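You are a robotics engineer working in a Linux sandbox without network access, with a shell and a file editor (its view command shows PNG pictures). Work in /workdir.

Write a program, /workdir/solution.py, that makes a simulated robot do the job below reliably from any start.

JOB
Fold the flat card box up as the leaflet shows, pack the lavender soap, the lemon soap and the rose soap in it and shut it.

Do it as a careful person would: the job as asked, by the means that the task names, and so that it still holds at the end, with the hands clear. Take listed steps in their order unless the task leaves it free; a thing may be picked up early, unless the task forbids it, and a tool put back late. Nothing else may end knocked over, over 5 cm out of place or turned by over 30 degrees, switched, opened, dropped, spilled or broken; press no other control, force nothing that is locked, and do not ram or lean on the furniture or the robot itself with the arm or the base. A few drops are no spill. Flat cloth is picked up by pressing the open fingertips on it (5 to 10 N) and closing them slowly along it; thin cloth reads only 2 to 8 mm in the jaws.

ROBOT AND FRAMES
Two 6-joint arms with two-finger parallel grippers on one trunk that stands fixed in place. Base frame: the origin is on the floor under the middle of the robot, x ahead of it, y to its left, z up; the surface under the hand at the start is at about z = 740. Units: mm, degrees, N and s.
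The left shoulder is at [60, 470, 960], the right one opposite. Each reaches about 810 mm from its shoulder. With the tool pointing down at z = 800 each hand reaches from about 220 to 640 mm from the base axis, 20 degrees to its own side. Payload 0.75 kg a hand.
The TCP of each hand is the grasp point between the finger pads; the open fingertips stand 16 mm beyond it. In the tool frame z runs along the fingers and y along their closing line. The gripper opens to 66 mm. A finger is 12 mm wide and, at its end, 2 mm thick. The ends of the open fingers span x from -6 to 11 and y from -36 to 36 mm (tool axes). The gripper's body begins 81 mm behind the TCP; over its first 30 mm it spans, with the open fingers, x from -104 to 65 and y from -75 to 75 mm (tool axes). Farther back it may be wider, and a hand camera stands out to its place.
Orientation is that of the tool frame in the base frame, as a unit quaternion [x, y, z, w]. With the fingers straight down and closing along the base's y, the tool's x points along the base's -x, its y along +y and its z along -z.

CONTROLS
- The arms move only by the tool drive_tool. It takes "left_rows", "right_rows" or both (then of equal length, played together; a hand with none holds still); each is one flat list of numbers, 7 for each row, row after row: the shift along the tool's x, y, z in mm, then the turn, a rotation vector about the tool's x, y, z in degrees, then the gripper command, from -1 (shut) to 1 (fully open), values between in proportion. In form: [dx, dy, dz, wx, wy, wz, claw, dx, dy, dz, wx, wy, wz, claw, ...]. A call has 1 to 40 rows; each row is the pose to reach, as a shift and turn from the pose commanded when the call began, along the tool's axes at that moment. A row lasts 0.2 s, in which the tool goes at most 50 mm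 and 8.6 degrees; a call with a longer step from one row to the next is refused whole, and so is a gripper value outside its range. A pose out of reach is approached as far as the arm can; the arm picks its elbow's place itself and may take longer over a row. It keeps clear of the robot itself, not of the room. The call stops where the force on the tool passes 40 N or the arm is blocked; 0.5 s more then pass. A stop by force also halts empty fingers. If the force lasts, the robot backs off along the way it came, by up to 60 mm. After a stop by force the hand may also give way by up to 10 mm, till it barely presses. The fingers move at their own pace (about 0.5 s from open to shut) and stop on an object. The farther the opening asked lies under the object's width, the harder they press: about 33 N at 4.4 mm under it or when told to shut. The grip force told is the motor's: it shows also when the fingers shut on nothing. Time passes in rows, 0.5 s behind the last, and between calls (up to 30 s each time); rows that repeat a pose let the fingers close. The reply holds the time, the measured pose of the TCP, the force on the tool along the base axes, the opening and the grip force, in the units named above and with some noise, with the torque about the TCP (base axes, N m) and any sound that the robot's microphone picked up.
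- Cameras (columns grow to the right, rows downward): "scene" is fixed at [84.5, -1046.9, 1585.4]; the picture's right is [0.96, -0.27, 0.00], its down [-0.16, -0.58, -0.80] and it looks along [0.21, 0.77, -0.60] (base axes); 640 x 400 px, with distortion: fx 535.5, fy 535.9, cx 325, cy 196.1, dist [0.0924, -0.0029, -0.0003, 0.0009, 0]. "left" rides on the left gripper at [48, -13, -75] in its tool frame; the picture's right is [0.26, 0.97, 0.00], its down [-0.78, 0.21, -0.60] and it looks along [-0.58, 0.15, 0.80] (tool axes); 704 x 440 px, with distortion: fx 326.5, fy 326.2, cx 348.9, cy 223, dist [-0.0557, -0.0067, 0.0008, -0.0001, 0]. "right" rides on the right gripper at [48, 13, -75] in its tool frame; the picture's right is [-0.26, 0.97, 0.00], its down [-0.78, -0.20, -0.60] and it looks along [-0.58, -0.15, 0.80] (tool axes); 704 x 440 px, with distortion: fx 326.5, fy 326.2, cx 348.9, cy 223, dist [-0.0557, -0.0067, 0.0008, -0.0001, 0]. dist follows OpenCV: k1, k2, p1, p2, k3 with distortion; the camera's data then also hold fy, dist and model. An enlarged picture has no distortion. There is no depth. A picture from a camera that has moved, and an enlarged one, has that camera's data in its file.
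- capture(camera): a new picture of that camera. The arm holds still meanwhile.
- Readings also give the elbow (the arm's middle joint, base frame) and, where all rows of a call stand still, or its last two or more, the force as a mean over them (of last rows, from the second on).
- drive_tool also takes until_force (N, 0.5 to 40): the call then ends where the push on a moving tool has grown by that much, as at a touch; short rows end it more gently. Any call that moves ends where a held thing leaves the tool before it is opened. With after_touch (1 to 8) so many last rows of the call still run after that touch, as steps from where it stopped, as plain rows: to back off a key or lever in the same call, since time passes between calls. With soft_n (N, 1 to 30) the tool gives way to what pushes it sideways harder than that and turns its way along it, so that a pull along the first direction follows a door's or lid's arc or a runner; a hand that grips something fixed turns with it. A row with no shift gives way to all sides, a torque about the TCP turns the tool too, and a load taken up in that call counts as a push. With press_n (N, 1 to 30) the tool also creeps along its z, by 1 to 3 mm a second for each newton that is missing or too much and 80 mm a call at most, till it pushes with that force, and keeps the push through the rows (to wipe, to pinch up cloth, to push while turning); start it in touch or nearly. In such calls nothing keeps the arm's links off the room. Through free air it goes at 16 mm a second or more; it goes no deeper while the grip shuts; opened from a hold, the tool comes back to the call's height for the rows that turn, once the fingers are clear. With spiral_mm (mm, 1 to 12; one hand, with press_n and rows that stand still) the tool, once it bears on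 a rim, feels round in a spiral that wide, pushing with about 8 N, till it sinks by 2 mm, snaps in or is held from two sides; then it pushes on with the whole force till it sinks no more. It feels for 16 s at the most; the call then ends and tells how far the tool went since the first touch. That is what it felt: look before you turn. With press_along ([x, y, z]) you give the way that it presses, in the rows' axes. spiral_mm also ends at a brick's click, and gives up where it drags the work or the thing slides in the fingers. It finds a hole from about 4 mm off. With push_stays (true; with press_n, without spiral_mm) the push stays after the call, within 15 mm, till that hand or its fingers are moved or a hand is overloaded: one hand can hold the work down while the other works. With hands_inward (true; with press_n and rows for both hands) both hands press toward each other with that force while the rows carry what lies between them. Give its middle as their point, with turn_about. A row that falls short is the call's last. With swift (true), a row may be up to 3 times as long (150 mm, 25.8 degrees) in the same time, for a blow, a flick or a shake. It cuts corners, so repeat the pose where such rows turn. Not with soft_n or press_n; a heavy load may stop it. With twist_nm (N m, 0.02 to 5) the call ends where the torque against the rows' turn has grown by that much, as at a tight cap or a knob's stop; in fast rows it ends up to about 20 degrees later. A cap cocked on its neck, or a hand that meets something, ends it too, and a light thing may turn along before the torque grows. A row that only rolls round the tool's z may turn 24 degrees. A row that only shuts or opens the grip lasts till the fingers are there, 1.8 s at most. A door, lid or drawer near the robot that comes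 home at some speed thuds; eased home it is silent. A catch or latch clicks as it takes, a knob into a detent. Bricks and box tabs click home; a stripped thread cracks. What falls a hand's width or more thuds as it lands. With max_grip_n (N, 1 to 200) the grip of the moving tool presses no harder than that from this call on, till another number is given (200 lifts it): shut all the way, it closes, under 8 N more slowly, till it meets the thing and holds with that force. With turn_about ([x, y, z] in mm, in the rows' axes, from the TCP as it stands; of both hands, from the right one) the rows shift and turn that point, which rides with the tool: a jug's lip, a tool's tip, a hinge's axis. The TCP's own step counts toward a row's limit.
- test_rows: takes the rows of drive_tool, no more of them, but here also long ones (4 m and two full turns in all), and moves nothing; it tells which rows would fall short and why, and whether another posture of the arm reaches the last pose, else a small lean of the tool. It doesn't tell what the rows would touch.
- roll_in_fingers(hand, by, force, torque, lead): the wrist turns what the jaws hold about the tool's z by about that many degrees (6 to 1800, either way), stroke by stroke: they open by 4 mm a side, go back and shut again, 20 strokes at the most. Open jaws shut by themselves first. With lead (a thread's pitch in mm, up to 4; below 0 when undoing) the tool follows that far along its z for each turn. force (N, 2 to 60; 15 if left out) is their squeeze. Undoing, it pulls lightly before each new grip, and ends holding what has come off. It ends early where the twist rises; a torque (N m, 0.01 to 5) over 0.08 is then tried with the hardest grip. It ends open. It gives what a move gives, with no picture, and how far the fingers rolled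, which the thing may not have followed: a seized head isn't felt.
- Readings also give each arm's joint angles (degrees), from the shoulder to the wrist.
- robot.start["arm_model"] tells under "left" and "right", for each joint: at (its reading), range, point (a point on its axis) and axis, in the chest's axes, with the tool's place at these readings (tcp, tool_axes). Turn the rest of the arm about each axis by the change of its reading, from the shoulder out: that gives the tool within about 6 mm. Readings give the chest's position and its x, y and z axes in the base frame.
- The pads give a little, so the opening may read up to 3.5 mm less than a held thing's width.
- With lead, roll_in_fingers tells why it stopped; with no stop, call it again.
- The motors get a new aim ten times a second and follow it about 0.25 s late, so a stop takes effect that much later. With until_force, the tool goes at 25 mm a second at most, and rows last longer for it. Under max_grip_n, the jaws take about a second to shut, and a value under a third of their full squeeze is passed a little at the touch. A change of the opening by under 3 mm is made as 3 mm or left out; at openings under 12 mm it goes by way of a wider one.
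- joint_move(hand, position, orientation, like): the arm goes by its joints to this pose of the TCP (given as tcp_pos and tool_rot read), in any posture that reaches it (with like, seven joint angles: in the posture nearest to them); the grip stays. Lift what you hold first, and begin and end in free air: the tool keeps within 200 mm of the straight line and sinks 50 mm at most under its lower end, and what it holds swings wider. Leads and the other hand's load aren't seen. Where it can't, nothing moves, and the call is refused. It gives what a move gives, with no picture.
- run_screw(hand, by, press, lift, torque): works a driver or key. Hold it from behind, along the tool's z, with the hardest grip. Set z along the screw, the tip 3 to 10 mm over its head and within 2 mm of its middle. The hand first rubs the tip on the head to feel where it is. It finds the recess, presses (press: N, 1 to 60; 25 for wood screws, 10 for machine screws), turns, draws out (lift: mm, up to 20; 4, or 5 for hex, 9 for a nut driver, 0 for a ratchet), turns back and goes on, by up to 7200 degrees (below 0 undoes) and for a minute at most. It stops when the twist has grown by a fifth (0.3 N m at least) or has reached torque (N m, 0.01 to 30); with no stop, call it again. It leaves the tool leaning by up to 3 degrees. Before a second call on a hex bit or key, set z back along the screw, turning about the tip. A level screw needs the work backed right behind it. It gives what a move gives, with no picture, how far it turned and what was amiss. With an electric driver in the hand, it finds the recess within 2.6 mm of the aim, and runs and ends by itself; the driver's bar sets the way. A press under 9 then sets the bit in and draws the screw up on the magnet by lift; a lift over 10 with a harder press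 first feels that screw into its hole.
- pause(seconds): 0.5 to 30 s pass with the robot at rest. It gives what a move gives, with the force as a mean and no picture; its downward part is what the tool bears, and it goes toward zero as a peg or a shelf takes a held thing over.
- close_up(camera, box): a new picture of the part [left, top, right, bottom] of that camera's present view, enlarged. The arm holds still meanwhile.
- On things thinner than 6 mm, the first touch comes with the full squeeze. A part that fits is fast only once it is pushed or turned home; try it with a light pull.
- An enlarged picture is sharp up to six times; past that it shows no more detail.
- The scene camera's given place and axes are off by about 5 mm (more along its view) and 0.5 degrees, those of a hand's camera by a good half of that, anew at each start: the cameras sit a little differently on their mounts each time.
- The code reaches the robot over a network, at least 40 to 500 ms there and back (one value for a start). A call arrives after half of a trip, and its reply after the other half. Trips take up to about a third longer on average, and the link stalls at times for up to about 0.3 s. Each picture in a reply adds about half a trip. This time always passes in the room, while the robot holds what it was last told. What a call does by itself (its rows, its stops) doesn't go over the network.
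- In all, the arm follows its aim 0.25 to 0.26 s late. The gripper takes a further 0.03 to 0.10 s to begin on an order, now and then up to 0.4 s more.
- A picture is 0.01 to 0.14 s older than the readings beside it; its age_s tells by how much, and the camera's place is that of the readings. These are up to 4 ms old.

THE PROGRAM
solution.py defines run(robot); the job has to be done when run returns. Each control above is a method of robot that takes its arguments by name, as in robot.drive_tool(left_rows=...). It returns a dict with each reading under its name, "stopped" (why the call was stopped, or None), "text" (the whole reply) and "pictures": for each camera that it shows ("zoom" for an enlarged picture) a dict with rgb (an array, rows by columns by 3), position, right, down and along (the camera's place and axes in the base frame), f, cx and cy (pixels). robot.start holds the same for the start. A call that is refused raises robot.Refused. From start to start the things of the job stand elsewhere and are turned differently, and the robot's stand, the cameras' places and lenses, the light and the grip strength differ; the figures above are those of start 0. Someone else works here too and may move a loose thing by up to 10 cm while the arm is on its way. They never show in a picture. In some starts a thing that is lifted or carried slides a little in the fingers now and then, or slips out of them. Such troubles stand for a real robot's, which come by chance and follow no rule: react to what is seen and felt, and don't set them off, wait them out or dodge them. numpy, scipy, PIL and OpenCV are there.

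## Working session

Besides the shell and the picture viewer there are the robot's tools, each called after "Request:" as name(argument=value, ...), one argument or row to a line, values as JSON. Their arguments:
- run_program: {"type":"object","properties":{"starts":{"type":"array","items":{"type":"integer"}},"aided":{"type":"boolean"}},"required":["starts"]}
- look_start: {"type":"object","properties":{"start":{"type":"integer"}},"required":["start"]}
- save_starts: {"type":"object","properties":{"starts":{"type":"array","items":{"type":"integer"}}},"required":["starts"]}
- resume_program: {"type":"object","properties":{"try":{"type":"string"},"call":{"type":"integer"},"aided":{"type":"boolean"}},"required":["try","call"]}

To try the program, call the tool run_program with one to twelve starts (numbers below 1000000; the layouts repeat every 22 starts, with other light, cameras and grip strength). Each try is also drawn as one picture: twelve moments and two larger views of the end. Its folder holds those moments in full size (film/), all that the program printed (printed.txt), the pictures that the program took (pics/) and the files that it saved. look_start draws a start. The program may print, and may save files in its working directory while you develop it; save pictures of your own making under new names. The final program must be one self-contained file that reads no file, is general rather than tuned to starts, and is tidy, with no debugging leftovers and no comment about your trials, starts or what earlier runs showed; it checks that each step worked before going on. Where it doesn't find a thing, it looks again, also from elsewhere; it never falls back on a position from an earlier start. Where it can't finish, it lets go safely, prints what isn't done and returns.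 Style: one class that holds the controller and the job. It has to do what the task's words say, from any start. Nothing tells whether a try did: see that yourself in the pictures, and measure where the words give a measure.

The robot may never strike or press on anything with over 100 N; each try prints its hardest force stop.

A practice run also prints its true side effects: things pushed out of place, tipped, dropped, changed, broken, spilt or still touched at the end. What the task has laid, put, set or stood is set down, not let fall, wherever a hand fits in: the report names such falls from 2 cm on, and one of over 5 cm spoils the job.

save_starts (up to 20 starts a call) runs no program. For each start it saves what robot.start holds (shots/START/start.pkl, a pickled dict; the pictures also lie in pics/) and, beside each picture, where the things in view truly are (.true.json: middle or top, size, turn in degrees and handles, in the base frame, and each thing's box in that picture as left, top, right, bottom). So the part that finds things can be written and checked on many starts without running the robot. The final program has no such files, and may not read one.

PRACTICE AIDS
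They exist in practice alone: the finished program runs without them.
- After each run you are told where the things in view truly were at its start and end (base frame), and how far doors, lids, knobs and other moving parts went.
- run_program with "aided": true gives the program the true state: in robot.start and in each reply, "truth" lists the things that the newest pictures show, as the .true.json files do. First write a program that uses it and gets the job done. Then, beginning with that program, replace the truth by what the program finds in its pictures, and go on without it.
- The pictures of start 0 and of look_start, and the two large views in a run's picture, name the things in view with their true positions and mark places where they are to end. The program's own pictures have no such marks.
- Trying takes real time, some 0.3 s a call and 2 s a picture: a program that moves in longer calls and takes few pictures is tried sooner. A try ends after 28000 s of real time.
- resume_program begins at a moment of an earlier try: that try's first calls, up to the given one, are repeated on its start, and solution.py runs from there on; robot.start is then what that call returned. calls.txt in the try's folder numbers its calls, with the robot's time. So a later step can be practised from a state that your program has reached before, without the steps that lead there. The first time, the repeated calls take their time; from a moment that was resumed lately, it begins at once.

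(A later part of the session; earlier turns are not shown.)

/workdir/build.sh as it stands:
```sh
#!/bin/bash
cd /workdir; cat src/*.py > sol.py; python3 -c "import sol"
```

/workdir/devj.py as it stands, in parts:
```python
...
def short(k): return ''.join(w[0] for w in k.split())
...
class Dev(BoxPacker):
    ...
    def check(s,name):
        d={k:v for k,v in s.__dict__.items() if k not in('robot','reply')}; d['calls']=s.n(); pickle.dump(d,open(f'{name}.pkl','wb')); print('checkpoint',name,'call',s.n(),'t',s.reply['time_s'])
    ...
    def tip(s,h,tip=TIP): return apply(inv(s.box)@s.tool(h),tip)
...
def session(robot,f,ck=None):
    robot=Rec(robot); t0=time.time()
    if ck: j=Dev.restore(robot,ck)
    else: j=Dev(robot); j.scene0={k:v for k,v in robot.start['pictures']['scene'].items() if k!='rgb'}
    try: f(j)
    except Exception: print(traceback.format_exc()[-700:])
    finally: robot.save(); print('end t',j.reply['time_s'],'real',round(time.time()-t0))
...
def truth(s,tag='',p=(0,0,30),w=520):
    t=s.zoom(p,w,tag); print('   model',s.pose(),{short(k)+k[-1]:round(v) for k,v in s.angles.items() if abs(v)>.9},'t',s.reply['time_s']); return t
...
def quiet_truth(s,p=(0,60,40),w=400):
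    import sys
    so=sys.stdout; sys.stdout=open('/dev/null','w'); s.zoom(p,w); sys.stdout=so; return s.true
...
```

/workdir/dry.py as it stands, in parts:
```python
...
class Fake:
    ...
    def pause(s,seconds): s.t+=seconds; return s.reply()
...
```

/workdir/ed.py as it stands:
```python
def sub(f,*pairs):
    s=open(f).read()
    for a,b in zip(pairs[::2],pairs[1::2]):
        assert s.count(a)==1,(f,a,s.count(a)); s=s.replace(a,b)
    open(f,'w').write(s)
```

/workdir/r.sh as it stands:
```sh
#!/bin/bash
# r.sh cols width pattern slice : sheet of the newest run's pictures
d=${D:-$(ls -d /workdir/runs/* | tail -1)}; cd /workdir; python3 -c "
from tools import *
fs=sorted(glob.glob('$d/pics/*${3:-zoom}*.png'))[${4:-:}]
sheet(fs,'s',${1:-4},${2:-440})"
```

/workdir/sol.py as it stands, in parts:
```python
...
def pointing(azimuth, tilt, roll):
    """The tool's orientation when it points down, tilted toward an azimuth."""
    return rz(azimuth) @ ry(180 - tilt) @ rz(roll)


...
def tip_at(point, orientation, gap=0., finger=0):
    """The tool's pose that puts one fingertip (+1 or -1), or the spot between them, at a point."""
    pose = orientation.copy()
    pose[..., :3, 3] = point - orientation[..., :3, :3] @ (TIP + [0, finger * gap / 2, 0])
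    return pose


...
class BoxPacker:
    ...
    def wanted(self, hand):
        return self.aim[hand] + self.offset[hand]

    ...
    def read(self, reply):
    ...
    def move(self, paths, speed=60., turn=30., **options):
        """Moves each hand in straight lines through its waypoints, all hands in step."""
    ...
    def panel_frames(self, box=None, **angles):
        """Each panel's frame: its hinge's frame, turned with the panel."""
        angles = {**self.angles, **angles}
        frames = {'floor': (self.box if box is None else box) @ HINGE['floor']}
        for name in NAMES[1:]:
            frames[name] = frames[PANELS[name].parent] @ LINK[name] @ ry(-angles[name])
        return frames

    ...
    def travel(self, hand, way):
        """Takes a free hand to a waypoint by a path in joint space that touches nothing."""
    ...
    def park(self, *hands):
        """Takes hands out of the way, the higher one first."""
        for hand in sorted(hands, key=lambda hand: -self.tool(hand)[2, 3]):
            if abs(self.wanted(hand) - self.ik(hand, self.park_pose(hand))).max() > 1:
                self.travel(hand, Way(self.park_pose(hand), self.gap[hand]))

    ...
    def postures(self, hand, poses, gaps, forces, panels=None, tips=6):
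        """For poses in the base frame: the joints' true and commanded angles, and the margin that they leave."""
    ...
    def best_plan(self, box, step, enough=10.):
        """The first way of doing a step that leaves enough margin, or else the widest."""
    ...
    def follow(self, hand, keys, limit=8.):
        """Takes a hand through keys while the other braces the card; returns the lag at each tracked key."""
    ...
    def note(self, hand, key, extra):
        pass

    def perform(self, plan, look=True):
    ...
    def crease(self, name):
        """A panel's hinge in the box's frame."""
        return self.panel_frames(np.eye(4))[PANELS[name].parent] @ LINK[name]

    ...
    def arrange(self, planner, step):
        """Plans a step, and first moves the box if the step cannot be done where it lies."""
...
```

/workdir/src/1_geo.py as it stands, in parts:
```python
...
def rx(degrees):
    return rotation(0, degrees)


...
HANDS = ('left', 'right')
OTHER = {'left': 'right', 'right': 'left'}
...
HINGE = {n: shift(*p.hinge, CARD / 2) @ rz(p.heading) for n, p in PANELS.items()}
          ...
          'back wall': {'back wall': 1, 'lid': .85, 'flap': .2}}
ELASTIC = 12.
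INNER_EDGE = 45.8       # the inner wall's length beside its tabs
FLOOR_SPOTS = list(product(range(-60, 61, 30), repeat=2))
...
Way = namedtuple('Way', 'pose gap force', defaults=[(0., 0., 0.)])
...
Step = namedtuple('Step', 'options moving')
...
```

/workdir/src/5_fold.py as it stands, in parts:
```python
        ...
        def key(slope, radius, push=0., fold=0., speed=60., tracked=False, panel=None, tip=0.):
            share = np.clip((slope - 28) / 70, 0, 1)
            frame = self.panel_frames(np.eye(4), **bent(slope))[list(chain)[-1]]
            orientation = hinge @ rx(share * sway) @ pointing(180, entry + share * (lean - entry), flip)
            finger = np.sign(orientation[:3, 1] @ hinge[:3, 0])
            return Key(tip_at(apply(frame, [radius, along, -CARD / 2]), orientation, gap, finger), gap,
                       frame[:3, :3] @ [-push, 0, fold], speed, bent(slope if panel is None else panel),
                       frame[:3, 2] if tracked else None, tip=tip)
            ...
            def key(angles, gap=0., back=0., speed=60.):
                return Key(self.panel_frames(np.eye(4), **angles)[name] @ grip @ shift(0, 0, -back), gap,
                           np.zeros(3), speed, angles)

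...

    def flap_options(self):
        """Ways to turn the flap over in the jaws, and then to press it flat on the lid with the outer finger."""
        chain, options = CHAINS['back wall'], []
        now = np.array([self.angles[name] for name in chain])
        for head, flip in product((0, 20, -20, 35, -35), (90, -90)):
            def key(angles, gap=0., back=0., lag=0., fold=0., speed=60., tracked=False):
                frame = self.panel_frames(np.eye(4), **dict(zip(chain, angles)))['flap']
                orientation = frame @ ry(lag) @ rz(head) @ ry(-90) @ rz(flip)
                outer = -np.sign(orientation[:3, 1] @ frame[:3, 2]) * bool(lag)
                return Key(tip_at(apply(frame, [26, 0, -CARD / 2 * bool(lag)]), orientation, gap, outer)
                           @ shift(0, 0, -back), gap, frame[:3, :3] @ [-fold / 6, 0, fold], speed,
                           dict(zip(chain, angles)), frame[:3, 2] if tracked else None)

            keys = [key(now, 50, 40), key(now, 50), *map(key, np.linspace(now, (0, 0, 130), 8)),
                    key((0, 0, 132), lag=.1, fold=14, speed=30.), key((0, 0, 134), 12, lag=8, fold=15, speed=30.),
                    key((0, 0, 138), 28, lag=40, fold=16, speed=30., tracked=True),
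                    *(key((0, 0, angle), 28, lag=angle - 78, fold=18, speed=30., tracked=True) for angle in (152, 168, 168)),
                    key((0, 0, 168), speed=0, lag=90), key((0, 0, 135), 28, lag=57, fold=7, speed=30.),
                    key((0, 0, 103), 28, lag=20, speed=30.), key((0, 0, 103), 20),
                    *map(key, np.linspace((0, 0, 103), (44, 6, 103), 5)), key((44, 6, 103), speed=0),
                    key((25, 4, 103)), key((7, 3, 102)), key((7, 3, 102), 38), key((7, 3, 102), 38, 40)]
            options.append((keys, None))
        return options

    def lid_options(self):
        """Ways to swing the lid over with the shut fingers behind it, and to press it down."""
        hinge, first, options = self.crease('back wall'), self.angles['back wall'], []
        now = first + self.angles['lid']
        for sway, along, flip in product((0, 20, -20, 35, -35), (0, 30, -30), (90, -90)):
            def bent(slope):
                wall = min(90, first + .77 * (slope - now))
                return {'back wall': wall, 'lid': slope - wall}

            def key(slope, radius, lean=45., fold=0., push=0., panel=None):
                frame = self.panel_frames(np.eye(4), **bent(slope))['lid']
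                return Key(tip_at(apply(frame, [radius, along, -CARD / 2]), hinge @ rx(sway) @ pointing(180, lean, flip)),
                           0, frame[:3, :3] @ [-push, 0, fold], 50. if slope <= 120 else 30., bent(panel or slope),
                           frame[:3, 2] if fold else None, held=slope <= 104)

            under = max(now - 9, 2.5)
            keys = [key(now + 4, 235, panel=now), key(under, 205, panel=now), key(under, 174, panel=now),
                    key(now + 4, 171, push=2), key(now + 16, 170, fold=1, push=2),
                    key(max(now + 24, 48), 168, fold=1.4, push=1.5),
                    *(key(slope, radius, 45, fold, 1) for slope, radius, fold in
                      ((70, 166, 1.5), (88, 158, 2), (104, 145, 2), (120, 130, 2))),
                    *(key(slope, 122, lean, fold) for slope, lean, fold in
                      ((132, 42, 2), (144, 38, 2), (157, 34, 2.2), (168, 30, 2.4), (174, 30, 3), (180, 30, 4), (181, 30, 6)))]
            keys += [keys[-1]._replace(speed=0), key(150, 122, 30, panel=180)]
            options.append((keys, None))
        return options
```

Request:
resume_program(
  try="064_start1",
  call=479,
  aided=true,
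)

```text
start 1: the program ran to its end; ended at 1384 s after 47 calls; force stops 0; side effects: none; picture: runs/065_start1/film.png
truly, at the start (base frame, mm): flat card box middle [339.0, -127.0, 741.0], turned 135.0 degrees; lavender soap middle [496.0, 158.0, 761.0], turned -131.0 degrees; flat card box inside top [338.0, -129.0, 743.0], turned 135.0 degrees; lemon soap middle [553.0, 102.0, 761.0], turned -136.0 degrees; rose soap middle [610.0, 46.0, 761.0], turned -130.0 degrees; flat card box left side middle [421.0, -209.0, 741.0], turned to 0.0 degrees (shut 90.0, open 0.0); flat card box left back ear middle [336.0, -294.0, 741.0], turned to 0.0 degrees (shut 90.0, open 0.0); flat card box left front ear middle [507.0, -123.0, 741.0], turned to -0.0 degrees (shut 90.0, open 0.0); flat card box back wall middle [254.0, -213.0, 741.0], turned to -0.0 degrees (shut 90.0, open 0.0); flat card box right front ear middle [344.0, 41.0, 741.0], turned to -0.0 degrees (shut 90.0, open 0.0); flat card box front wall middle [425.0, -42.0, 741.0], turned to -0.0 degrees (shut 90.0, open 0.0); card box leaflet middle [556.0, -477.0, 873.0], turned -126.0 degrees; flat card box left lid wing middle [245.0, -372.0, 741.0], turned to 0.0 degrees (shut 90.0, open 0.0); flat card box wall top middle [444.0, -23.0, 741.0], turned to -0.0 degrees (shut 90.0, open 0.0); flat card box inner wall middle [463.0, -4.0, 741.0], turned to 0.0 degrees (shut 90.0, open 0.0); flat card box right side middle [257.0, -46.0, 741.0], turned to 0.0 degrees (shut 90.0, open 0.0)
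truly, at the end (base frame, mm): flat card box middle [358.0, -44.0, 741.0], turned 171.0 degrees; lavender soap middle [312.0, -83.0, 754.0], turned -98.0 degrees; flat card box inside top [357.0, -46.0, 743.0], turned 171.0 degrees; lemon soap middle [381.0, -97.0, 754.0], turned -99.0 degrees; rose soap middle [362.0, -10.0, 754.0], turned 171.0 degrees; flat card box right lid wing middle [271.0, -34.0, 789.0], turned to 88.1 degrees (shut 90.0, open 0.0); flat card box right side middle [267.0, -30.0, 766.0], turned to 90.3 degrees (shut 90.0, open 0.0); flat card box lid middle [356.0, -54.0, 807.0], turned to 82.4 degrees (shut 90.0, open 0.0); flat card box right back ear middle [280.0, -127.0, 765.0], turned to 89.4 degrees (shut 90.0, open 0.0); flat card box back wall middle [342.0, -141.0, 766.0], turned to 86.3 degrees (shut 90.0, open 0.0); flat card box lid flap middle [370.0, 36.0, 805.0], turned to 98.5 degrees (shut 90.0, open 0.0); flat card box wall top middle [372.0, 48.0, 790.0], turned to 82.4 degrees (shut 90.0, open 0.0); flat card box inner wall middle [371.0, 45.0, 767.0], turned to 96.7 degrees (shut 90.0, open 0.0); flat card box front wall middle [373.0, 52.0, 766.0], turned to 89.5 degrees (shut 90.0, open 0.0); flat card box left back ear middle [407.0, -146.0, 766.0], turned to 89.3 degrees (shut 90.0, open 0.0); flat card box left lid wing middle [443.0, -60.0, 789.0], turned to 89.4 degrees (shut 90.0, open 0.0)
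truly, parts that move: flat card box left side turns from 90 (shut) to 0 (open) degrees: 0 at the start, 0 to 89.9 on the way, 89.8 at the end; flat card box left back ear turns from 90 (shut) to 0 (open) degrees: 0 at the start, 0 to 90 on the way, 89.3 at the end; flat card box left front ear turns from 90 (shut) to 0 (open) degrees: -0 at the start, -0 to 89.6 on the way, 89.6 at the end; flat card box back wall turns from 90 (shut) to 0 (open) degrees: -0 at the start, -0 to 90.5 on the way, 86.3 at the end; flat card box right front ear turns from 90 (shut) to 0 (open) degrees: -0 at the start, -0 to 89.6 on the way, 89.6 at the end; flat card box front wall turns from 90 (shut) to 0 (open) degrees: -0 at the start, -0 to 89.8 on the way, 89.5 at the end; flat card box left lid wing turns from 90 (shut) to 0 (open) degrees: 0 at the start, 0 to 89.5 on the way, 89.4 at the end; flat card box wall top turns from 90 (shut) to 0 (open) degrees: -0 at the start, -0 to 83.4 on the way, 82.4 at the end
tilt 0 q [ 42.   12.7 114.5  62.5  30.3   1. ] [  53.8   46.3   72.9    0.3   60.5 -135. ]
  truth [79, 25] err [-1.8  0.6 -3.4] ex -1.0 [358.0, -44.0, 741.0] 171.0 0 {'iw': 98, 'fw': 90, 'wt': 83, 'lf': 100, 'l': 14, 'rfe': 90, 'lfe': 90, 'llw': 89, 'rlw': 88, 'rs': 90, 'ls': 90}
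     tips [ -1.8 -71.2 186.9]
  truth [90, 30] err [ 0.4 -1.8 -2.1] ex -0.4 [358.0, -44.0, 741.0] 171.0 0 {'l': 30, 'lf': 100, 'llw': 89, 'rlw': 88, 'bw': 90, 'lbe': 90, 'rbe': 90, 'ls': 90, 'rs': 90, 'wt': 82, 'iw': 97}
     tips [  0.4 -34.6 161.2]
  truth [90, 42] err [ 0.3  0.4 -0. ] ex -0.7 [358.0, -44.0, 741.0] 171.0 0 {'l': 42, 'lf': 100, 'llw': 89, 'rlw': 88, 'bw': 90, 'ls': 90, 'lbe': 90, 'wt': 82, 'rbe': 90, 'rs': 90, 'iw': 97}
     tips [  0.3 -15.5 141.6]
  truth [90, 54] err [ 0.4 -0.7 -0.4] ex -0.7 [358.0, -44.0, 741.0] 171.0 0 {'l': 53, 'lf': 100, 'llw': 89, 'rlw': 88, 'wt': 82, 'ls': 90, 'bw': 90, 'rs': 90, 'iw': 97, 'fw': 90, 'lbe': 90}
     tips [  0.4   0.7 122.5]
  truth [90, 67] err [-0.4 -1.8 -0.7] ex -0.7 [358.0, -44.0, 741.0] 171.0 0 {'l': 67, 'lf': 100, 'llw': 89, 'rlw': 88, 'wt': 82, 'iw': 97, 'ls': 90, 'fw': 90, 'rs': 90, 'bw': 90, 'lfe': 90}
     tips [-0.4 13.4 98.3]
  truth [90, 78] err [-0.2 -1.6 -1.1] ex -1.1 [358.0, -44.0, 741.0] 171.0 0 {'l': 78, 'lf': 100, 'wt': 82, 'llw': 89, 'iw': 97, 'rlw': 88, 'fw': 90, 'ls': 90, 'rs': 90, 'lfe': 90, 'rfe': 90}
     tips [-0.2 20.9 75.8]
  truth [90, 84] err [-0.2 -1.2 -1.6] ex -1.8 [358.0, -44.0, 741.0] 171.0 0 {'l': 84, 'lf': 100, 'wt': 82, 'iw': 97, 'llw': 89, 'fw': 90, 'rlw': 88, 'ls': 90, 'rs': 90, 'lfe': 90, 'rfe': 90}
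     tips [-0.2 23.5 62.7]
  truth [90, 90] err [0.7 0.4 0.5] ex -1.6 [358.0, -44.0, 741.0] 171.0 0 {'l': 89, 'lf': 100, 'wt': 82, 'iw': 97, 'fw': 90, 'llw': 89, 'ls': 90, 'rlw': 88, 'lfe': 90, 'rs': 90, 'rfe': 90}
     tips [ 0.7 25.9 52. ]
  truth [90, 91] err [-0.6 -0.4 -2.9] ex -2.0 [358.0, -44.0, 741.0] 171.0 0 {'l': 92, 'lf': 100, 'wt': 82, 'iw': 97, 'fw': 90, 'llw': 89, 'ls': 90, 'rlw': 88, 'rs': 90, 'lfe': 90, 'rfe': 90}
     tips [-0.6 25.1 46.5]
  truth 10 s [358.0, -44.0, 741.0] 171.0 0 {'l': 82, 'lf': 98, 'llw': 89, 'rlw': 88, 'wt': 82, 'ls': 90, 'iw': 97, 'rs': 90, 'bw': 86, 'fw': 90, 'lbe': 89}
     tips [ -1.5   6.8 110.8]
checkpoint shut call 520 t 1332.1
136
108
  truth 40 s [358.0, -44.0, 741.0] 171.0 0 {'rlw': 88, 'rs': 90, 'l': 82, 'rbe': 89, 'bw': 86, 'lf': 98, 'wt': 82, 'iw': 97, 'fw': 90, 'lbe': 89, 'llw': 89}
     tips [-144.1  -51.4  219.6]
end t 1350.6 real 299
```

```bash
cd /workdir && cat runs/065_start1/printed.txt | cut -c1-260 | grep -v tips; ./r.sh 5 380 zoom 1:22
```

```text
carry left [355. -40.] -9.393775068836627
plan 10.0 right hold [ 0.  93.1 19.5] tilt 0 q [ 42.   12.7 114.5  62.5  30.3   1. ] [  53.8   46.3   72.9    0.3   60.5 -135. ]
  truth [79, 25] err [-1.8  0.6 -3.4] ex -1.0 [358.0, -44.0, 741.0] 171.0 0 {'iw': 98, 'fw': 90, 'wt': 83, 'lf': 100, 'l': 14, 'rfe': 90, 'lfe': 90, 'llw': 89, 'rlw': 88, 'rs': 90, 'ls': 90}
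  truth [90, 30] err [ 0.4 -1.8 -2.1] ex -0.4 [358.0, -44.0, 741.0] 171.0 0 {'l': 30, 'lf': 100, 'llw': 89, 'rlw': 88, 'bw': 90, 'lbe': 90, 'rbe': 90, 'ls': 90, 'rs': 90, 'wt': 82, 'iw': 97}
  truth [90, 42] err [ 0.3  0.4 -0. ] ex -0.7 [358.0, -44.0, 741.0] 171.0 0 {'l': 42, 'lf': 100, 'llw': 89, 'rlw': 88, 'bw': 90, 'ls': 90, 'lbe': 90, 'wt': 82, 'rbe': 90, 'rs': 90, 'iw': 97}
  truth [90, 54] err [ 0.4 -0.7 -0.4] ex -0.7 [358.0, -44.0, 741.0] 171.0 0 {'l': 53, 'lf': 100, 'llw': 89, 'rlw': 88, 'wt': 82, 'ls': 90, 'bw': 90, 'rs': 90, 'iw': 97, 'fw': 90, 'lbe': 90}
  truth [90, 67] err [-0.4 -1.8 -0.7] ex -0.7 [358.0, -44.0, 741.0] 171.0 0 {'l': 67, 'lf': 100, 'llw': 89, 'rlw': 88, 'wt': 82, 'iw': 97, 'ls': 90, 'fw': 90, 'rs': 90, 'bw': 90, 'lfe': 90}
  truth [90, 78] err [-0.2 -1.6 -1.1] ex -1.1 [358.0, -44.0, 741.0] 171.0 0 {'l': 78, 'lf': 100, 'wt': 82, 'llw': 89, 'iw': 97, 'rlw': 88, 'fw': 90, 'ls': 90, 'rs': 90, 'lfe': 90, 'rfe': 90}
  truth [90, 84] err [-0.2 -1.2 -1.6] ex -1.8 [358.0, -44.0, 741.0] 171.0 0 {'l': 84, 'lf': 100, 'wt': 82, 'iw': 97, 'llw': 89, 'fw': 90, 'rlw': 88, 'ls': 90, 'rs': 90, 'lfe': 90, 'rfe': 90}
  truth [90, 90] err [0.7 0.4 0.5] ex -1.6 [358.0, -44.0, 741.0] 171.0 0 {'l': 89, 'lf': 100, 'wt': 82, 'iw': 97, 'fw': 90, 'llw': 89, 'ls': 90, 'rlw': 88, 'lfe': 90, 'rs': 90, 'rfe': 90}
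  truth [90, 91] err [-0.6 -0.4 -2.9] ex -2.0 [358.0, -44.0, 741.0] 171.0 0 {'l': 92, 'lf': 100, 'wt': 82, 'iw': 97, 'fw': 90, 'llw': 89, 'ls': 90, 'rlw': 88, 'rs': 90, 'lfe': 90, 'rfe': 90}
  truth 10 s [358.0, -44.0, 741.0] 171.0 0 {'l': 82, 'lf': 98, 'llw': 89, 'rlw': 88, 'wt': 82, 'ls': 90, 'iw': 97, 'rs': 90, 'bw': 86, 'fw': 90, 'lbe': 89}
checkpoint shut call 520 t 1332.1
136
108
  truth 40 s [358.0, -44.0, 741.0] 171.0 0 {'rlw': 88, 'rs': 90, 'l': 82, 'rbe': 89, 'bw': 86, 'lf': 98, 'wt': 82, 'iw': 97, 'fw': 90, 'lbe': 89, 'llw': 89}
end t 1350.6 real 299
```

View /workdir/v/s.png

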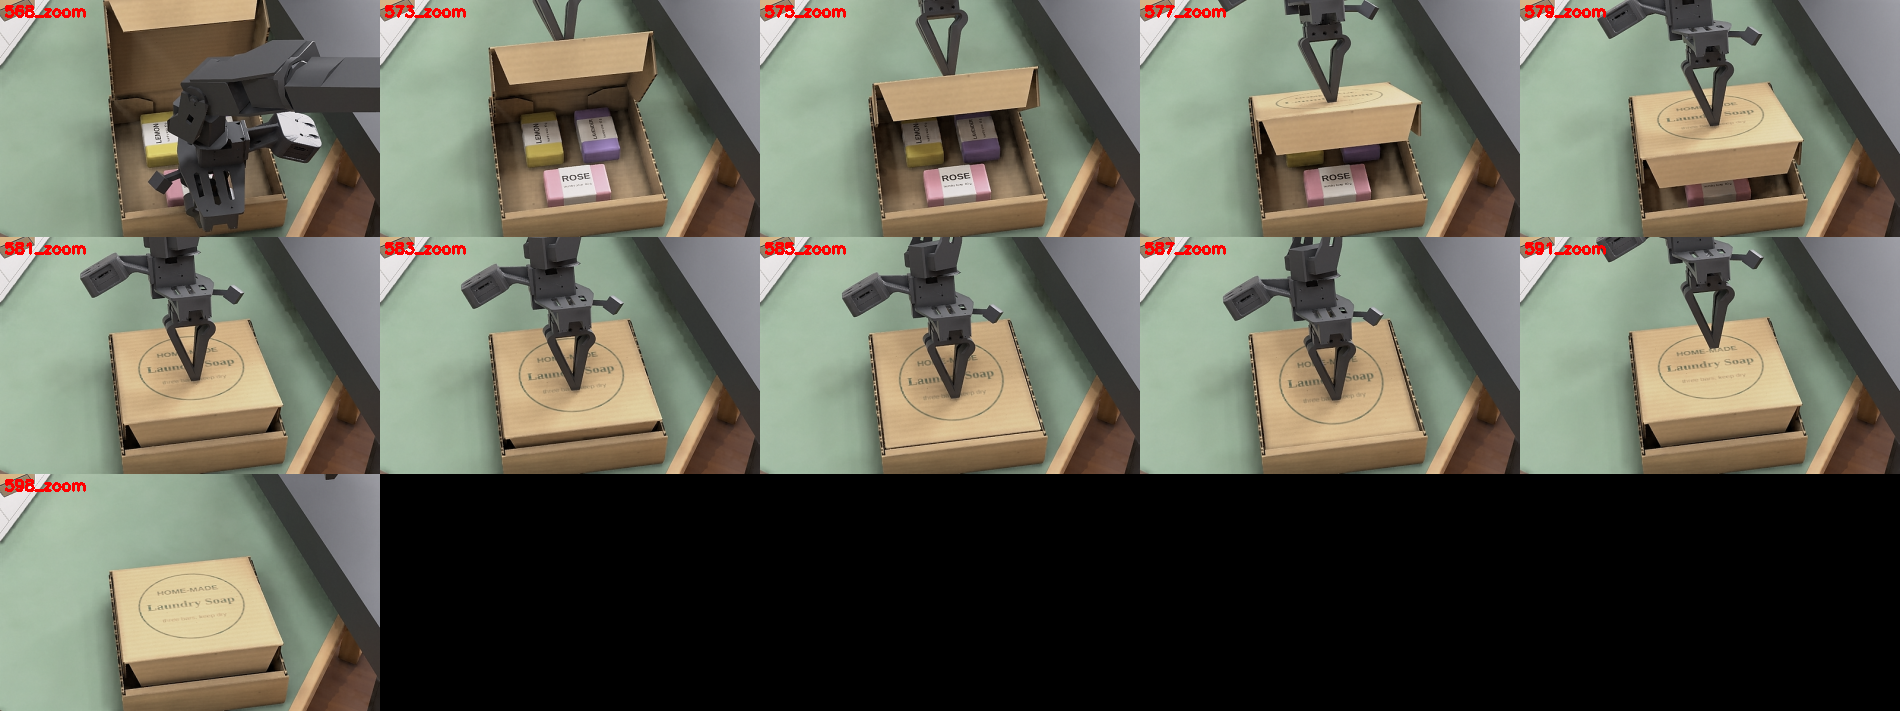

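```bash
cd /workdir && export OMP_NUM_THREADS=1 OPENBLAS_NUM_THREADS=1
cat > solution.py <<'E'
import sys; sys.path.insert(0,'/workdir')
from feas import *
def st(j,tag):
    import sys
    t=quiet_truth(j,(0,0,50),420); print(tag,{short(k):v for k,v in t.items() if k in('lid','back wall','lid flap','left lid wing','right lid wing','left side','right side')},'tip',j.tip('right'))
def job(j):
    R=j.box[:3,:3]; o=j.crease('back wall')@pointing(180,20,90)
    for flip in (90,-90):
        o=j.crease('back wall')@pointing(180,20,flip)
        if abs(j.ik('right',j.box@tip_at([0,50,50],o))-j.wanted('right')).max()<60: break
    P=lambda z,f=(0,0,0): Way(j.box@tip_at([0,50,z],o),0,R@f)
    j.move({'right':[P(110)]})
    for f,back,secs in ((6,0,2),(6,2,2),(6,2,10),(6,2,30),(12,3,30),(6,2,30)):
        j.move({'right':[P(80),P(48,(0,-back/2,-2)),P(44,(0,-back,-f))]},speed=30); j.robot.pause(seconds=secs); st(j,f'press {f} {back} {secs}')
        j.move({'right':[P(48),P(70)]},speed=15); j.move({'right':[P(100)]}); st(j,'   off')
    for i in range(3): j.robot.pause(seconds=20); st(j,'   later')
def run(robot): session(robot,job,'065_start1/shut')
E
python3 dry.py | tail -2
```

```text
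   later {'l': 82.4, 'lf': 98.5, 'llw': 89.4, 'rlw': 88.1, 'ls': 89.8, 'rs': 90.3, 'bw': 86.3} tip [ -0.  50. 100.]
end t 148.6 real 0
```

Request:
resume_program(
  try="065_start1",
  call=520,
  aided=true,
)

```text
start 1: the program ran to its end; ended at 1581 s after 43 calls; force stops 0; side effects: none; picture: runs/066_start1/film.png
truly, at the start (base frame, mm): flat card box middle [339.0, -127.0, 741.0], turned 135.0 degrees; lavender soap middle [496.0, 158.0, 761.0], turned -131.0 degrees; flat card box inside top [338.0, -129.0, 743.0], turned 135.0 degrees; lemon soap middle [553.0, 102.0, 761.0], turned -136.0 degrees; rose soap middle [610.0, 46.0, 761.0], turned -130.0 degrees; flat card box left side middle [421.0, -209.0, 741.0], turned to 0.0 degrees (shut 90.0, open 0.0); flat card box left back ear middle [336.0, -294.0, 741.0], turned to 0.0 degrees (shut 90.0, open 0.0); flat card box left front ear middle [507.0, -123.0, 741.0], turned to -0.0 degrees (shut 90.0, open 0.0); flat card box back wall middle [254.0, -213.0, 741.0], turned to -0.0 degrees (shut 90.0, open 0.0); flat card box right front ear middle [344.0, 41.0, 741.0], turned to -0.0 degrees (shut 90.0, open 0.0); flat card box front wall middle [425.0, -42.0, 741.0], turned to -0.0 degrees (shut 90.0, open 0.0); card box leaflet middle [556.0, -477.0, 873.0], turned -126.0 degrees; flat card box left lid wing middle [245.0, -372.0, 741.0], turned to 0.0 degrees (shut 90.0, open 0.0); flat card box wall top middle [444.0, -23.0, 741.0], turned to -0.0 degrees (shut 90.0, open 0.0); flat card box inner wall middle [463.0, -4.0, 741.0], turned to 0.0 degrees (shut 90.0, open 0.0); flat card box right side middle [257.0, -46.0, 741.0], turned to 0.0 degrees (shut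 90.0, open 0.0)
truly, at the end (base frame, mm): flat card box middle [359.0, -44.0, 741.0], turned 171.0 degrees; lavender soap middle [313.0, -82.0, 754.0], turned -98.0 degrees; flat card box inside top [359.0, -45.0, 743.0], turned 171.0 degrees; lemon soap middle [382.0, -96.0, 754.0], turned -99.0 degrees; rose soap middle [364.0, -9.0, 754.0], turned 171.0 degrees; flat card box lid flap middle [371.0, 36.0, 791.0], turned to 102.7 degrees (shut 90.0, open 0.0); flat card box lid middle [358.0, -52.0, 800.0], turned to 86.6 degrees (shut 90.0, open 0.0); flat card box wall top middle [373.0, 49.0, 790.0], turned to 82.4 degrees (shut 90.0, open 0.0); flat card box inner wall middle [373.0, 45.0, 767.0], turned to 96.6 degrees (shut 90.0, open 0.0); flat card box front wall middle [374.0, 52.0, 766.0], turned to 89.5 degrees (shut 90.0, open 0.0); flat card box left lid wing middle [445.0, -60.0, 782.0], turned to 88.9 degrees (shut 90.0, open 0.0); flat card box right lid wing middle [272.0, -33.0, 782.0], turned to 88.0 degrees (shut 90.0, open 0.0); flat card box left side middle [449.0, -58.0, 766.0], turned to 89.7 degrees (shut 90.0, open 0.0); flat card box right side middle [269.0, -30.0, 766.0], turned to 90.2 degrees (shut 90.0, open 0.0); flat card box back wall middle [344.0, -140.0, 766.0], turned to 86.8 degrees (shut 90.0, open 0.0); flat card box left back ear middle [408.0, -146.0, 766.0], turned to 89.4 degrees (shut 90.0, open 0.0)
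truly, parts that move: flat card box left side turns from 90 (shut) to 0 (open) degrees: 0 at the start, 0 to 89.9 on the way, 89.7 at the end; flat card box left back ear turns from 90 (shut) to 0 (open) degrees: 0 at the start, 0 to 90 on the way, 89.4 at the end; flat card box left front ear turns from 90 (shut) to 0 (open) degrees: -0 at the start, -0 to -0 on the way, -0 at the end; flat card box back wall turns from 90 (shut) to 0 (open) degrees: -0 at the start, -0 to 90.5 on the way, 86.8 at the end; flat card box right front ear turns from 90 (shut) to 0 (open) degrees: -0 at the start, -0 to -0 on the way, -0 at the end; flat card box front wall turns from 90 (shut) to 0 (open) degrees: -0 at the start, -0 to 89.8 on the way, 89.5 at the end; flat card box left lid wing turns from 90 (shut) to 0 (open) degrees: 0 at the start, 0 to 89.5 on the way, 88.9 at the end; flat card box wall top turns from 90 (shut) to 0 (open) degrees: -0 at the start, -0 to 82.9 on the way, 82.4 at the end
press 6 0 2 {'lf': 102.6, 'l': 92.7, 'llw': 89.2, 'ls': 89.8, 'rlw': 88.1, 'rs': 90.2, 'bw': 89.7} tip [-1.7 49.2 44.6]
   off {'lf': 102.6, 'l': 83.1, 'llw': 89.2, 'rlw': 88.1, 'ls': 89.8, 'rs': 90.2, 'bw': 86.4} tip [-2.2 49.1 99.4]
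press 6 2 2 {'lf': 102.8, 'l': 94.4, 'rlw': 88.1, 'llw': 89.1, 'rs': 90.2, 'ls': 89.8, 'bw': 87.9} tip [-3.7 47.5 44.4]
   off {'lf': 102.8, 'l': 83.3, 'llw': 89.1, 'rlw': 88.1, 'ls': 89.8, 'rs': 90.2, 'bw': 86.4} tip [ -3.6  50.3 100.1]
press 6 2 10 {'lf': 102.8, 'l': 93.4, 'rlw': 88.0, 'llw': 89.0, 'rs': 90.2, 'ls': 89.8, 'bw': 89.0} tip [-3.5 47.5 44.4]
   off {'lf': 102.8, 'l': 85.6, 'llw': 89.0, 'rlw': 88.0, 'ls': 89.8, 'rs': 90.2, 'bw': 86.7} tip [-2.9 50.2 99.1]
press 6 2 30 {'l': 93.2, 'lf': 102.8, 'rlw': 88.0, 'llw': 89.0, 'rs': 90.2, 'ls': 89.8, 'bw': 89.2} tip [-3.7 47.4 44.5]
   off {'lf': 102.7, 'l': 83.8, 'llw': 89.0, 'rlw': 88.0, 'ls': 89.8, 'rs': 90.2, 'bw': 86.5} tip [-3.  49.9 99.9]
press 12 3 30 {'l': 94.3, 'lf': 102.8, 'rlw': 88.0, 'llw': 89.0, 'rs': 90.2, 'ls': 89.8, 'bw': 88.1} tip [-3.6 46.7 44.6]
   off {'lf': 102.8, 'l': 82.8, 'llw': 89.0, 'rlw': 88.0, 'ls': 89.8, 'rs': 90.2, 'bw': 86.4} tip [ -2.4  49.7 100.1]
press 6 2 30 {'l': 93.9, 'lf': 102.7, 'rlw': 88.0, 'llw': 88.9, 'rs': 90.2, 'ls': 89.7, 'bw': 88.5} tip [-2.9 47.4 44.6]
   off {'lf': 102.7, 'l': 86.6, 'llw': 88.9, 'rlw': 88.0, 'ls': 89.7, 'rs': 90.2, 'bw': 86.8} tip [-2.  49.8 99.1]
   later {'lf': 102.7, 'l': 86.6, 'llw': 88.9, 'rlw': 88.0, 'ls': 89.7, 'rs': 90.2, 'bw': 86.8} tip [-2.  49.8 99.1]
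   later {'lf': 102.7, 'l': 86.6, 'llw': 88.9, 'rlw': 88.0, 'ls': 89.7, 'rs': 90.2, 'bw': 86.8} tip [-2.  49.8 99.1]
   later {'lf': 102.7, 'l': 86.6, 'llw': 88.9, 'rlw': 88.0, 'ls': 89.7, 'rs': 90.2, 'bw': 86.8} tip [-2.  49.8 99.1]
end t 1514.9 real 441
```

```bash
cd /workdir && cat runs/066_start1/printed.txt | cut -c1-260
```

```text
press 6 0 2 {'lf': 102.6, 'l': 92.7, 'llw': 89.2, 'ls': 89.8, 'rlw': 88.1, 'rs': 90.2, 'bw': 89.7} tip [-1.7 49.2 44.6]
   off {'lf': 102.6, 'l': 83.1, 'llw': 89.2, 'rlw': 88.1, 'ls': 89.8, 'rs': 90.2, 'bw': 86.4} tip [-2.2 49.1 99.4]
press 6 2 2 {'lf': 102.8, 'l': 94.4, 'rlw': 88.1, 'llw': 89.1, 'rs': 90.2, 'ls': 89.8, 'bw': 87.9} tip [-3.7 47.5 44.4]
   off {'lf': 102.8, 'l': 83.3, 'llw': 89.1, 'rlw': 88.1, 'ls': 89.8, 'rs': 90.2, 'bw': 86.4} tip [ -3.6  50.3 100.1]
press 6 2 10 {'lf': 102.8, 'l': 93.4, 'rlw': 88.0, 'llw': 89.0, 'rs': 90.2, 'ls': 89.8, 'bw': 89.0} tip [-3.5 47.5 44.4]
   off {'lf': 102.8, 'l': 85.6, 'llw': 89.0, 'rlw': 88.0, 'ls': 89.8, 'rs': 90.2, 'bw': 86.7} tip [-2.9 50.2 99.1]
press 6 2 30 {'l': 93.2, 'lf': 102.8, 'rlw': 88.0, 'llw': 89.0, 'rs': 90.2, 'ls': 89.8, 'bw': 89.2} tip [-3.7 47.4 44.5]
   off {'lf': 102.7, 'l': 83.8, 'llw': 89.0, 'rlw': 88.0, 'ls': 89.8, 'rs': 90.2, 'bw': 86.5} tip [-3.  49.9 99.9]
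press 12 3 30 {'l': 94.3, 'lf': 102.8, 'rlw': 88.0, 'llw': 89.0, 'rs': 90.2, 'ls': 89.8, 'bw': 88.1} tip [-3.6 46.7 44.6]
   off {'lf': 102.8, 'l': 82.8, 'llw': 89.0, 'rlw': 88.0, 'ls': 89.8, 'rs': 90.2, 'bw': 86.4} tip [ -2.4  49.7 100.1]
press 6 2 30 {'l': 93.9, 'lf': 102.7, 'rlw': 88.0, 'llw': 88.9, 'rs': 90.2, 'ls': 89.7, 'bw': 88.5} tip [-2.9 47.4 44.6]
   off {'lf': 102.7, 'l': 86.6, 'llw': 88.9, 'rlw': 88.0, 'ls': 89.7, 'rs': 90.2, 'bw': 86.8} tip [-2.  49.8 99.1]
   later {'lf': 102.7, 'l': 86.6, 'llw': 88.9, 'rlw': 88.0, 'ls': 89.7, 'rs': 90.2, 'bw': 86.8} tip [-2.  49.8 99.1]
   later {'lf': 102.7, 'l': 86.6, 'llw': 88.9, 'rlw': 88.0, 'ls': 89.7, 'rs': 90.2, 'bw': 86.8} tip [-2.  49.8 99.1]
   later {'lf': 102.7, 'l': 86.6, 'llw': 88.9, 'rlw': 88.0, 'ls': 89.7, 'rs': 90.2, 'bw': 86.8} tip [-2.  49.8 99.1]
end t 1514.9 real 441
```

```bash
cd /workdir && export OMP_NUM_THREADS=1 OPENBLAS_NUM_THREADS=1
python3 - <<'E'
s=open('src/5_fold.py').read()
a=s.index('    def flap_options'); b=s.index('    def lid_options')
open('old_flap.txt','w').write(s[a:b]); s=s[:a]+s[b:]
open('src/5_fold.py','w').write(s)
from ed import sub
sub('src/5_fold.py','''((132, 42, 2), (144, 38, 2), (157, 34, 2.2), (168, 30, 2.4), (174, 30, 3), (180, 30, 4), (181, 30, 6)))]
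            keys += [keys[-1]._replace(speed=0), key(150, 122, 30, panel=180)]''','''((132, 42, 1.6), (144, 38, 1.6), (155, 34, 1.6), (163, 30, 1.6), (171, 30, 2.5), (177, 30, 4), (182, 30, 6)))]
            keys += [keys[-1]._replace(speed=0), key(175, 122, 30, panel=180), key(150, 122, 30, panel=180)]''')
open('src/8_shut.py','w').write('''
    # ------------------------------------------------------------------ shutting the lid

    def tuck_path(self, hand, box):
        """The best path, with its margin, on which a fingertip pushes the hanging flap in behind the front wall."""
        paths = np.array([[tip_at([along, y, z], HINGE['front wall'] @ rx(sway) @ pointing(180, lean, flip))
                           for y, z in ((135, 105), (104, 80), (77, 77), (80, 59), (112, 68), (135, 105))]
                          for lean, sway, along, flip in product((45, 52, 36), (0, 20, -20, 35, -35), (0, 30, -30), (90, -90))])
        panels = self.panel_frames(box, **{'back wall': 90, 'lid': 77, 'flap': 108})
        margins = self.postures(hand, box @ paths, 0, np.zeros(3), panels, 10)[2].min(1).clip(max=6)
        return margins.max(), paths[margins.argmax()]

    def lid_plan(self, box, step):
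        plan = self.best_plan(box, step)
        return plan._replace(margin=min(plan.margin, 2 * self.tuck_path(OTHER[plan.hand], box)[0])) if plan.hand else plan

    def shut(self):
        """Swings the lid over with one hand, tucks the flap in with the other, and presses the lid home."""
        plan = self.arrange(self.lid_plan, Step(self.lid_options(), LID))
        hand, other, lowering = plan.hand, OTHER[plan.hand], plan.keys[-6]
        self.perform(plan._replace(keys=plan.keys[:-6]))
        path, forward = self.box @ self.tuck_path(other, self.box)[1], self.box[:3, 1]
        self.travel(other, Way(path[0], 0))
        self.move({other: [Way(path[1], 0)]})
        self.note(hand, lowering, 0)
        self.move({other: [Way(path[2], 0, -2 * forward)]}, speed=20)
        self.note(hand, lowering, 0)
        self.move({other: [Way(path[3], 0, -2 * forward)],
                   hand: [Way(self.box @ lowering.pose, 0, self.box[:3, :3] @ lowering.force + forward)]}, speed=15)
        self.note(hand, lowering, 0)
        self.move({other: [Way(pose, 0) for pose in path[4:]]})
        self.note(hand, lowering, 0)
        return self.follow(hand, plan.keys[-5:])
''')
sub('src/1_geo.py',"ELASTIC = 12.\n","LID = ['back wall', 'lid', 'wing+', 'wing-', 'flap']\nELASTIC = 12.\n")
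E
./build.sh
cat > solution.py <<'E'
import sys; sys.path.insert(0,'/workdir')
from feas import *
def st(j,tag):
    t=quiet_truth(j,(0,40,50),380); print(tag,{short(k):v for k,v in t.items() if k in('lid','back wall','lid flap')},'tips',j.tip('right'),j.tip('left'))
def job(j):
    Dev.note=lambda s,h,k,e: st(s,'%s ex %.1f'%([round(v) for v in k.angles.values()],e)) if sum(k.angles.values())>150 else None
    print(j.angles)
    print(j.shut())
    j.robot.pause(seconds=10); st(j,'10 s'); j.check('shut'); j.park(*HANDS); j.truth()
def run(robot): session(robot,job,'060_start1/soaps')
E
python3 dry.py
```

```text
{'floor': 0.0, 'side+': 90.0, 'side-': 90.4, 'front ear+': 89.6, 'front ear-': 89.6, 'back ear+': 88.6, 'back ear-': 86.2, 'front wall': 89.6, 'wall top': 82.8, 'inner wall': 97.7, 'back wall': np.float64(24.5432876617496), 'lid': 5, 'wing+': 91, 'wing-': 88, 'flap': 76}
[90, 65] ex 0.0 {'lf': 75.7, 'l': 3.9, 'bw': 25.0} tips [ -0.   13.4 102.9] [-109.9  448.1  301.5]
[90, 73] ex 0.0 {'lf': 75.7, 'l': 3.9, 'bw': 25.0} tips [-0.  19.7 87.1] [-109.9  448.1  301.5]
[90, 81] ex 0.0 {'lf': 75.7, 'l': 3.9, 'bw': 25.0} tips [-0.  19.7 87.1] [  0. 104.  80.]
[90, 81] ex 0.0 {'lf': 75.7, 'l': 3.9, 'bw': 25.0} tips [-0.  19.7 87.1] [-0. 77. 77.]
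[90, 81] ex 0.0 {'lf': 75.7, 'l': 3.9, 'bw': 25.0} tips [ 0.  23.8 70.6] [ 0. 80. 59.]
[90, 81] ex 0.0 {'lf': 75.7, 'l': 3.9, 'bw': 25.0} tips [ 0.  23.8 70.6] [ -0. 135. 105.]
[90, 87] ex 0.0 {'lf': 75.7, 'l': 3.9, 'bw': 25.0} tips [-0.  25.3 57.9] [ -0. 135. 105.]
[90, 92] ex -0.0 {'lf': 75.7, 'l': 3.9, 'bw': 25.0} tips [ 0.  25.5 47.2] [ -0. 135. 105.]
[90, 90] ex -0.0 {'lf': 75.7, 'l': 3.9, 'bw': 25.0} tips [  0.    8.4 112.3] [ -0. 135. 105.]
[np.float64(1.0313907779306389e-13), np.float64(-3.4560424146349067e-13)]
10 s {'lf': 75.7, 'l': 3.9, 'bw': 25.0} tips [  0.    8.4 112.3] [ -0. 135. 105.]
   model [372.6 -19.7 742.5  -9.4] {'s+': 90, 's-': 90, 'fe+': 90, 'fe-': 90, 'be+': 89, 'be-': 86, 'fwl': 90, 'wtp': 83, 'iwl': 98, 'bwl': 90, 'ld': 90, 'w+': 91, 'w-': 88, 'fp': 76} t 84.6
end t 84.6 real 1
```

Request:
resume_program(
  try="060_start1",
  call=453,
  aided=true,
)

```text
start 1: the program ran to its end; ended at 1285 s after 40 calls; force stops 0; side effects: none; picture: runs/067_start1/film.png
truly, at the start (base frame, mm): flat card box middle [339.0, -127.0, 741.0], turned 135.0 degrees; lavender soap middle [496.0, 158.0, 761.0], turned -131.0 degrees; flat card box inside top [338.0, -129.0, 743.0], turned 135.0 degrees; lemon soap middle [553.0, 102.0, 761.0], turned -136.0 degrees; rose soap middle [610.0, 46.0, 761.0], turned -130.0 degrees; flat card box left side middle [421.0, -209.0, 741.0], turned to 0.0 degrees (shut 90.0, open 0.0); flat card box left back ear middle [336.0, -294.0, 741.0], turned to 0.0 degrees (shut 90.0, open 0.0); flat card box left front ear middle [507.0, -123.0, 741.0], turned to -0.0 degrees (shut 90.0, open 0.0); flat card box back wall middle [254.0, -213.0, 741.0], turned to -0.0 degrees (shut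 90.0, open 0.0); flat card box right front ear middle [344.0, 41.0, 741.0], turned to -0.0 degrees (shut 90.0, open 0.0); flat card box front wall middle [425.0, -42.0, 741.0], turned to -0.0 degrees (shut 90.0, open 0.0); card box leaflet middle [556.0, -477.0, 873.0], turned -126.0 degrees; flat card box left lid wing middle [245.0, -372.0, 741.0], turned to 0.0 degrees (shut 90.0, open 0.0); flat card box wall top middle [444.0, -23.0, 741.0], turned to -0.0 degrees (shut 90.0, open 0.0); flat card box inner wall middle [463.0, -4.0, 741.0], turned to 0.0 degrees (shut 90.0, open 0.0); flat card box right side middle [257.0, -46.0, 741.0], turned to 0.0 degrees (shut 90.0, open 0.0)
truly, at the end (base frame, mm): flat card box middle [374.0, -22.0, 741.0], turned 170.0 degrees; lavender soap middle [329.0, -62.0, 754.0], turned -98.0 degrees; flat card box inside top [374.0, -24.0, 743.0], turned 170.0 degrees; lemon soap middle [395.0, -78.0, 754.0], turned -101.0 degrees; rose soap middle [376.0, 10.0, 754.0], turned 171.0 degrees; card box leaflet middle [556.0, -477.0, 873.0], turned -126.0 degrees; flat card box back wall middle [358.0, -118.0, 766.0], turned to 87.5 degrees (shut 90.0, open 0.0); flat card box left back ear middle [422.0, -125.0, 766.0], turned to 89.4 degrees (shut 90.0, open 0.0)
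truly, parts that move: flat card box left side turns from 90 (shut) to 0 (open) degrees: 0 at the start, 0 to 90 on the way, 89.9 at the end; flat card box left back ear turns from 90 (shut) to 0 (open) degrees: 0 at the start, 0 to 90 on the way, 89.4 at the end; flat card box left front ear turns from 90 (shut) to 0 (open) degrees: -0 at the start, -0 to -0 on the way, -0 at the end; flat card box back wall turns from 90 (shut) to 0 (open) degrees: -0 at the start, -0 to 90.5 on the way, 87.5 at the end; flat card box right front ear turns from 90 (shut) to 0 (open) degrees: -0 at the start, -0 to 89.6 on the way, 89.6 at the end; flat card box front wall turns from 90 (shut) to 0 (open) degrees: -0 at the start, -0 to 90.3 on the way, 89.4 at the end; flat card box left lid wing turns from 90 (shut) to 0 (open) degrees: 0 at the start, 0 to 147.4 on the way, 87.8 at the end; flat card box wall top turns from 90 (shut) to 0 (open) degrees: -0 at the start, -0 to 83.9 on the way, 83.3 at the end
{'floor': 0.0, 'side+': 90.0, 'side-': 90.4, 'front ear+': 89.6, 'front ear-': 89.6, 'back ear+': 88.6, 'back ear-': 86.2, 'front wall': 89.6, 'wall top': 82.8, 'inner wall': 97.7, 'back wall': np.float64(24.5432876617496), 'lid': 5, 'wing+': 91, 'wing-': 88, 'flap': 76}
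[90, 65] ex -0.0 {'l': 64.2, 'lf': 75.5, 'bw': 90.5} tips [ -0.2  12.  102.4] [-111.3  450.4  301.1]
[90, 73] ex -0.5 {'l': 72.4, 'lf': 75.5, 'bw': 90.5} tips [-0.2 18.5 85.9] [-111.5  450.5  301. ]
[90, 81] ex 0.0 {'lf': 75.5, 'l': 72.6, 'bw': 90.5} tips [-0.5 19.3 85.7] [  1.8 104.3  79.8]
[90, 81] ex 0.0 {'lf': 107.1, 'l': 78.0, 'bw': 85.7} tips [-0.5 19.4 85.6] [ 3.9 78.9 77.3]
[90, 81] ex 0.0 {'lf': 107.9, 'l': 84.1, 'bw': 86.5} tips [-0.5 24.4 71.5] [-0.4 81.1 56.8]
[90, 81] ex 0.0 {'l': 84.5, 'lf': 90.7, 'bw': 86.6} tips [-0.3 24.8 70.2] [ -0.8 135.9 104.3]
[90, 87] ex -1.5 {'l': 91.2, 'lf': 88.1, 'bw': 87.2} tips [-1.1 24.4 54.5] [ -1.2 136.1 104.3]
[90, 92] ex -1.8 {'l': 91.6, 'lf': 88.8, 'bw': 90.5} tips [-2.7 25.8 46.5] [ -1.3 136.3 104.5]
[90, 90] ex -1.8 {'l': 94.6, 'lf': 85.2, 'bw': 87.5} tips [ -1.1   7.1 110.8] [ -1.3 136.8 105.2]
[np.float64(-3.3600021357375707), np.float64(-0.7514608349147449)]
10 s {'l': 94.6, 'lf': 85.2, 'bw': 87.5} tips [ -1.1   7.1 110.8] [ -1.3 136.8 105.2]
checkpoint shut call 490 t 1260.0
  truth  [374.0, -22.0, 741.0] 170.0 0 {'bw': 88, 'lbe': 89}
   model [372.  -20.4 742.5  -9.4] {'s+': 90, 's-': 90, 'fe+': 90, 'fe-': 90, 'be+': 89, 'be-': 86, 'fwl': 90, 'wtp': 83, 'iwl': 98, 'bwl': 90, 'ld': 90, 'w+': 91, 'w-': 88, 'fp': 76} t 1283.6
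end t 1283.6 real 224
```

```bash
cd /workdir && cat runs/067_start1/printed.txt | cut -c1-260; ./r.sh 5 380 zoom 1:22
```

```text
{'floor': 0.0, 'side+': 90.0, 'side-': 90.4, 'front ear+': 89.6, 'front ear-': 89.6, 'back ear+': 88.6, 'back ear-': 86.2, 'front wall': 89.6, 'wall top': 82.8, 'inner wall': 97.7, 'back wall': np.float64(24.5432876617496), 'lid': 5, 'wing+': 91, 'wing-': 88, 
[90, 65] ex -0.0 {'l': 64.2, 'lf': 75.5, 'bw': 90.5} tips [ -0.2  12.  102.4] [-111.3  450.4  301.1]
[90, 73] ex -0.5 {'l': 72.4, 'lf': 75.5, 'bw': 90.5} tips [-0.2 18.5 85.9] [-111.5  450.5  301. ]
[90, 81] ex 0.0 {'lf': 75.5, 'l': 72.6, 'bw': 90.5} tips [-0.5 19.3 85.7] [  1.8 104.3  79.8]
[90, 81] ex 0.0 {'lf': 107.1, 'l': 78.0, 'bw': 85.7} tips [-0.5 19.4 85.6] [ 3.9 78.9 77.3]
[90, 81] ex 0.0 {'lf': 107.9, 'l': 84.1, 'bw': 86.5} tips [-0.5 24.4 71.5] [-0.4 81.1 56.8]
[90, 81] ex 0.0 {'l': 84.5, 'lf': 90.7, 'bw': 86.6} tips [-0.3 24.8 70.2] [ -0.8 135.9 104.3]
[90, 87] ex -1.5 {'l': 91.2, 'lf': 88.1, 'bw': 87.2} tips [-1.1 24.4 54.5] [ -1.2 136.1 104.3]
[90, 92] ex -1.8 {'l': 91.6, 'lf': 88.8, 'bw': 90.5} tips [-2.7 25.8 46.5] [ -1.3 136.3 104.5]
[90, 90] ex -1.8 {'l': 94.6, 'lf': 85.2, 'bw': 87.5} tips [ -1.1   7.1 110.8] [ -1.3 136.8 105.2]
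[np.float64(-3.3600021357375707), np.float64(-0.7514608349147449)]
10 s {'l': 94.6, 'lf': 85.2, 'bw': 87.5} tips [ -1.1   7.1 110.8] [ -1.3 136.8 105.2]
checkpoint shut call 490 t 1260.0
  truth  [374.0, -22.0, 741.0] 170.0 0 {'bw': 88, 'lbe': 89}
   model [372.  -20.4 742.5  -9.4] {'s+': 90, 's-': 90, 'fe+': 90, 'fe-': 90, 'be+': 89, 'be-': 86, 'fwl': 90, 'wtp': 83, 'iwl': 98, 'bwl': 90, 'ld': 90, 'w+': 91, 'w-': 88, 'fp': 76} t 1283.6
end t 1283.6 real 224
```

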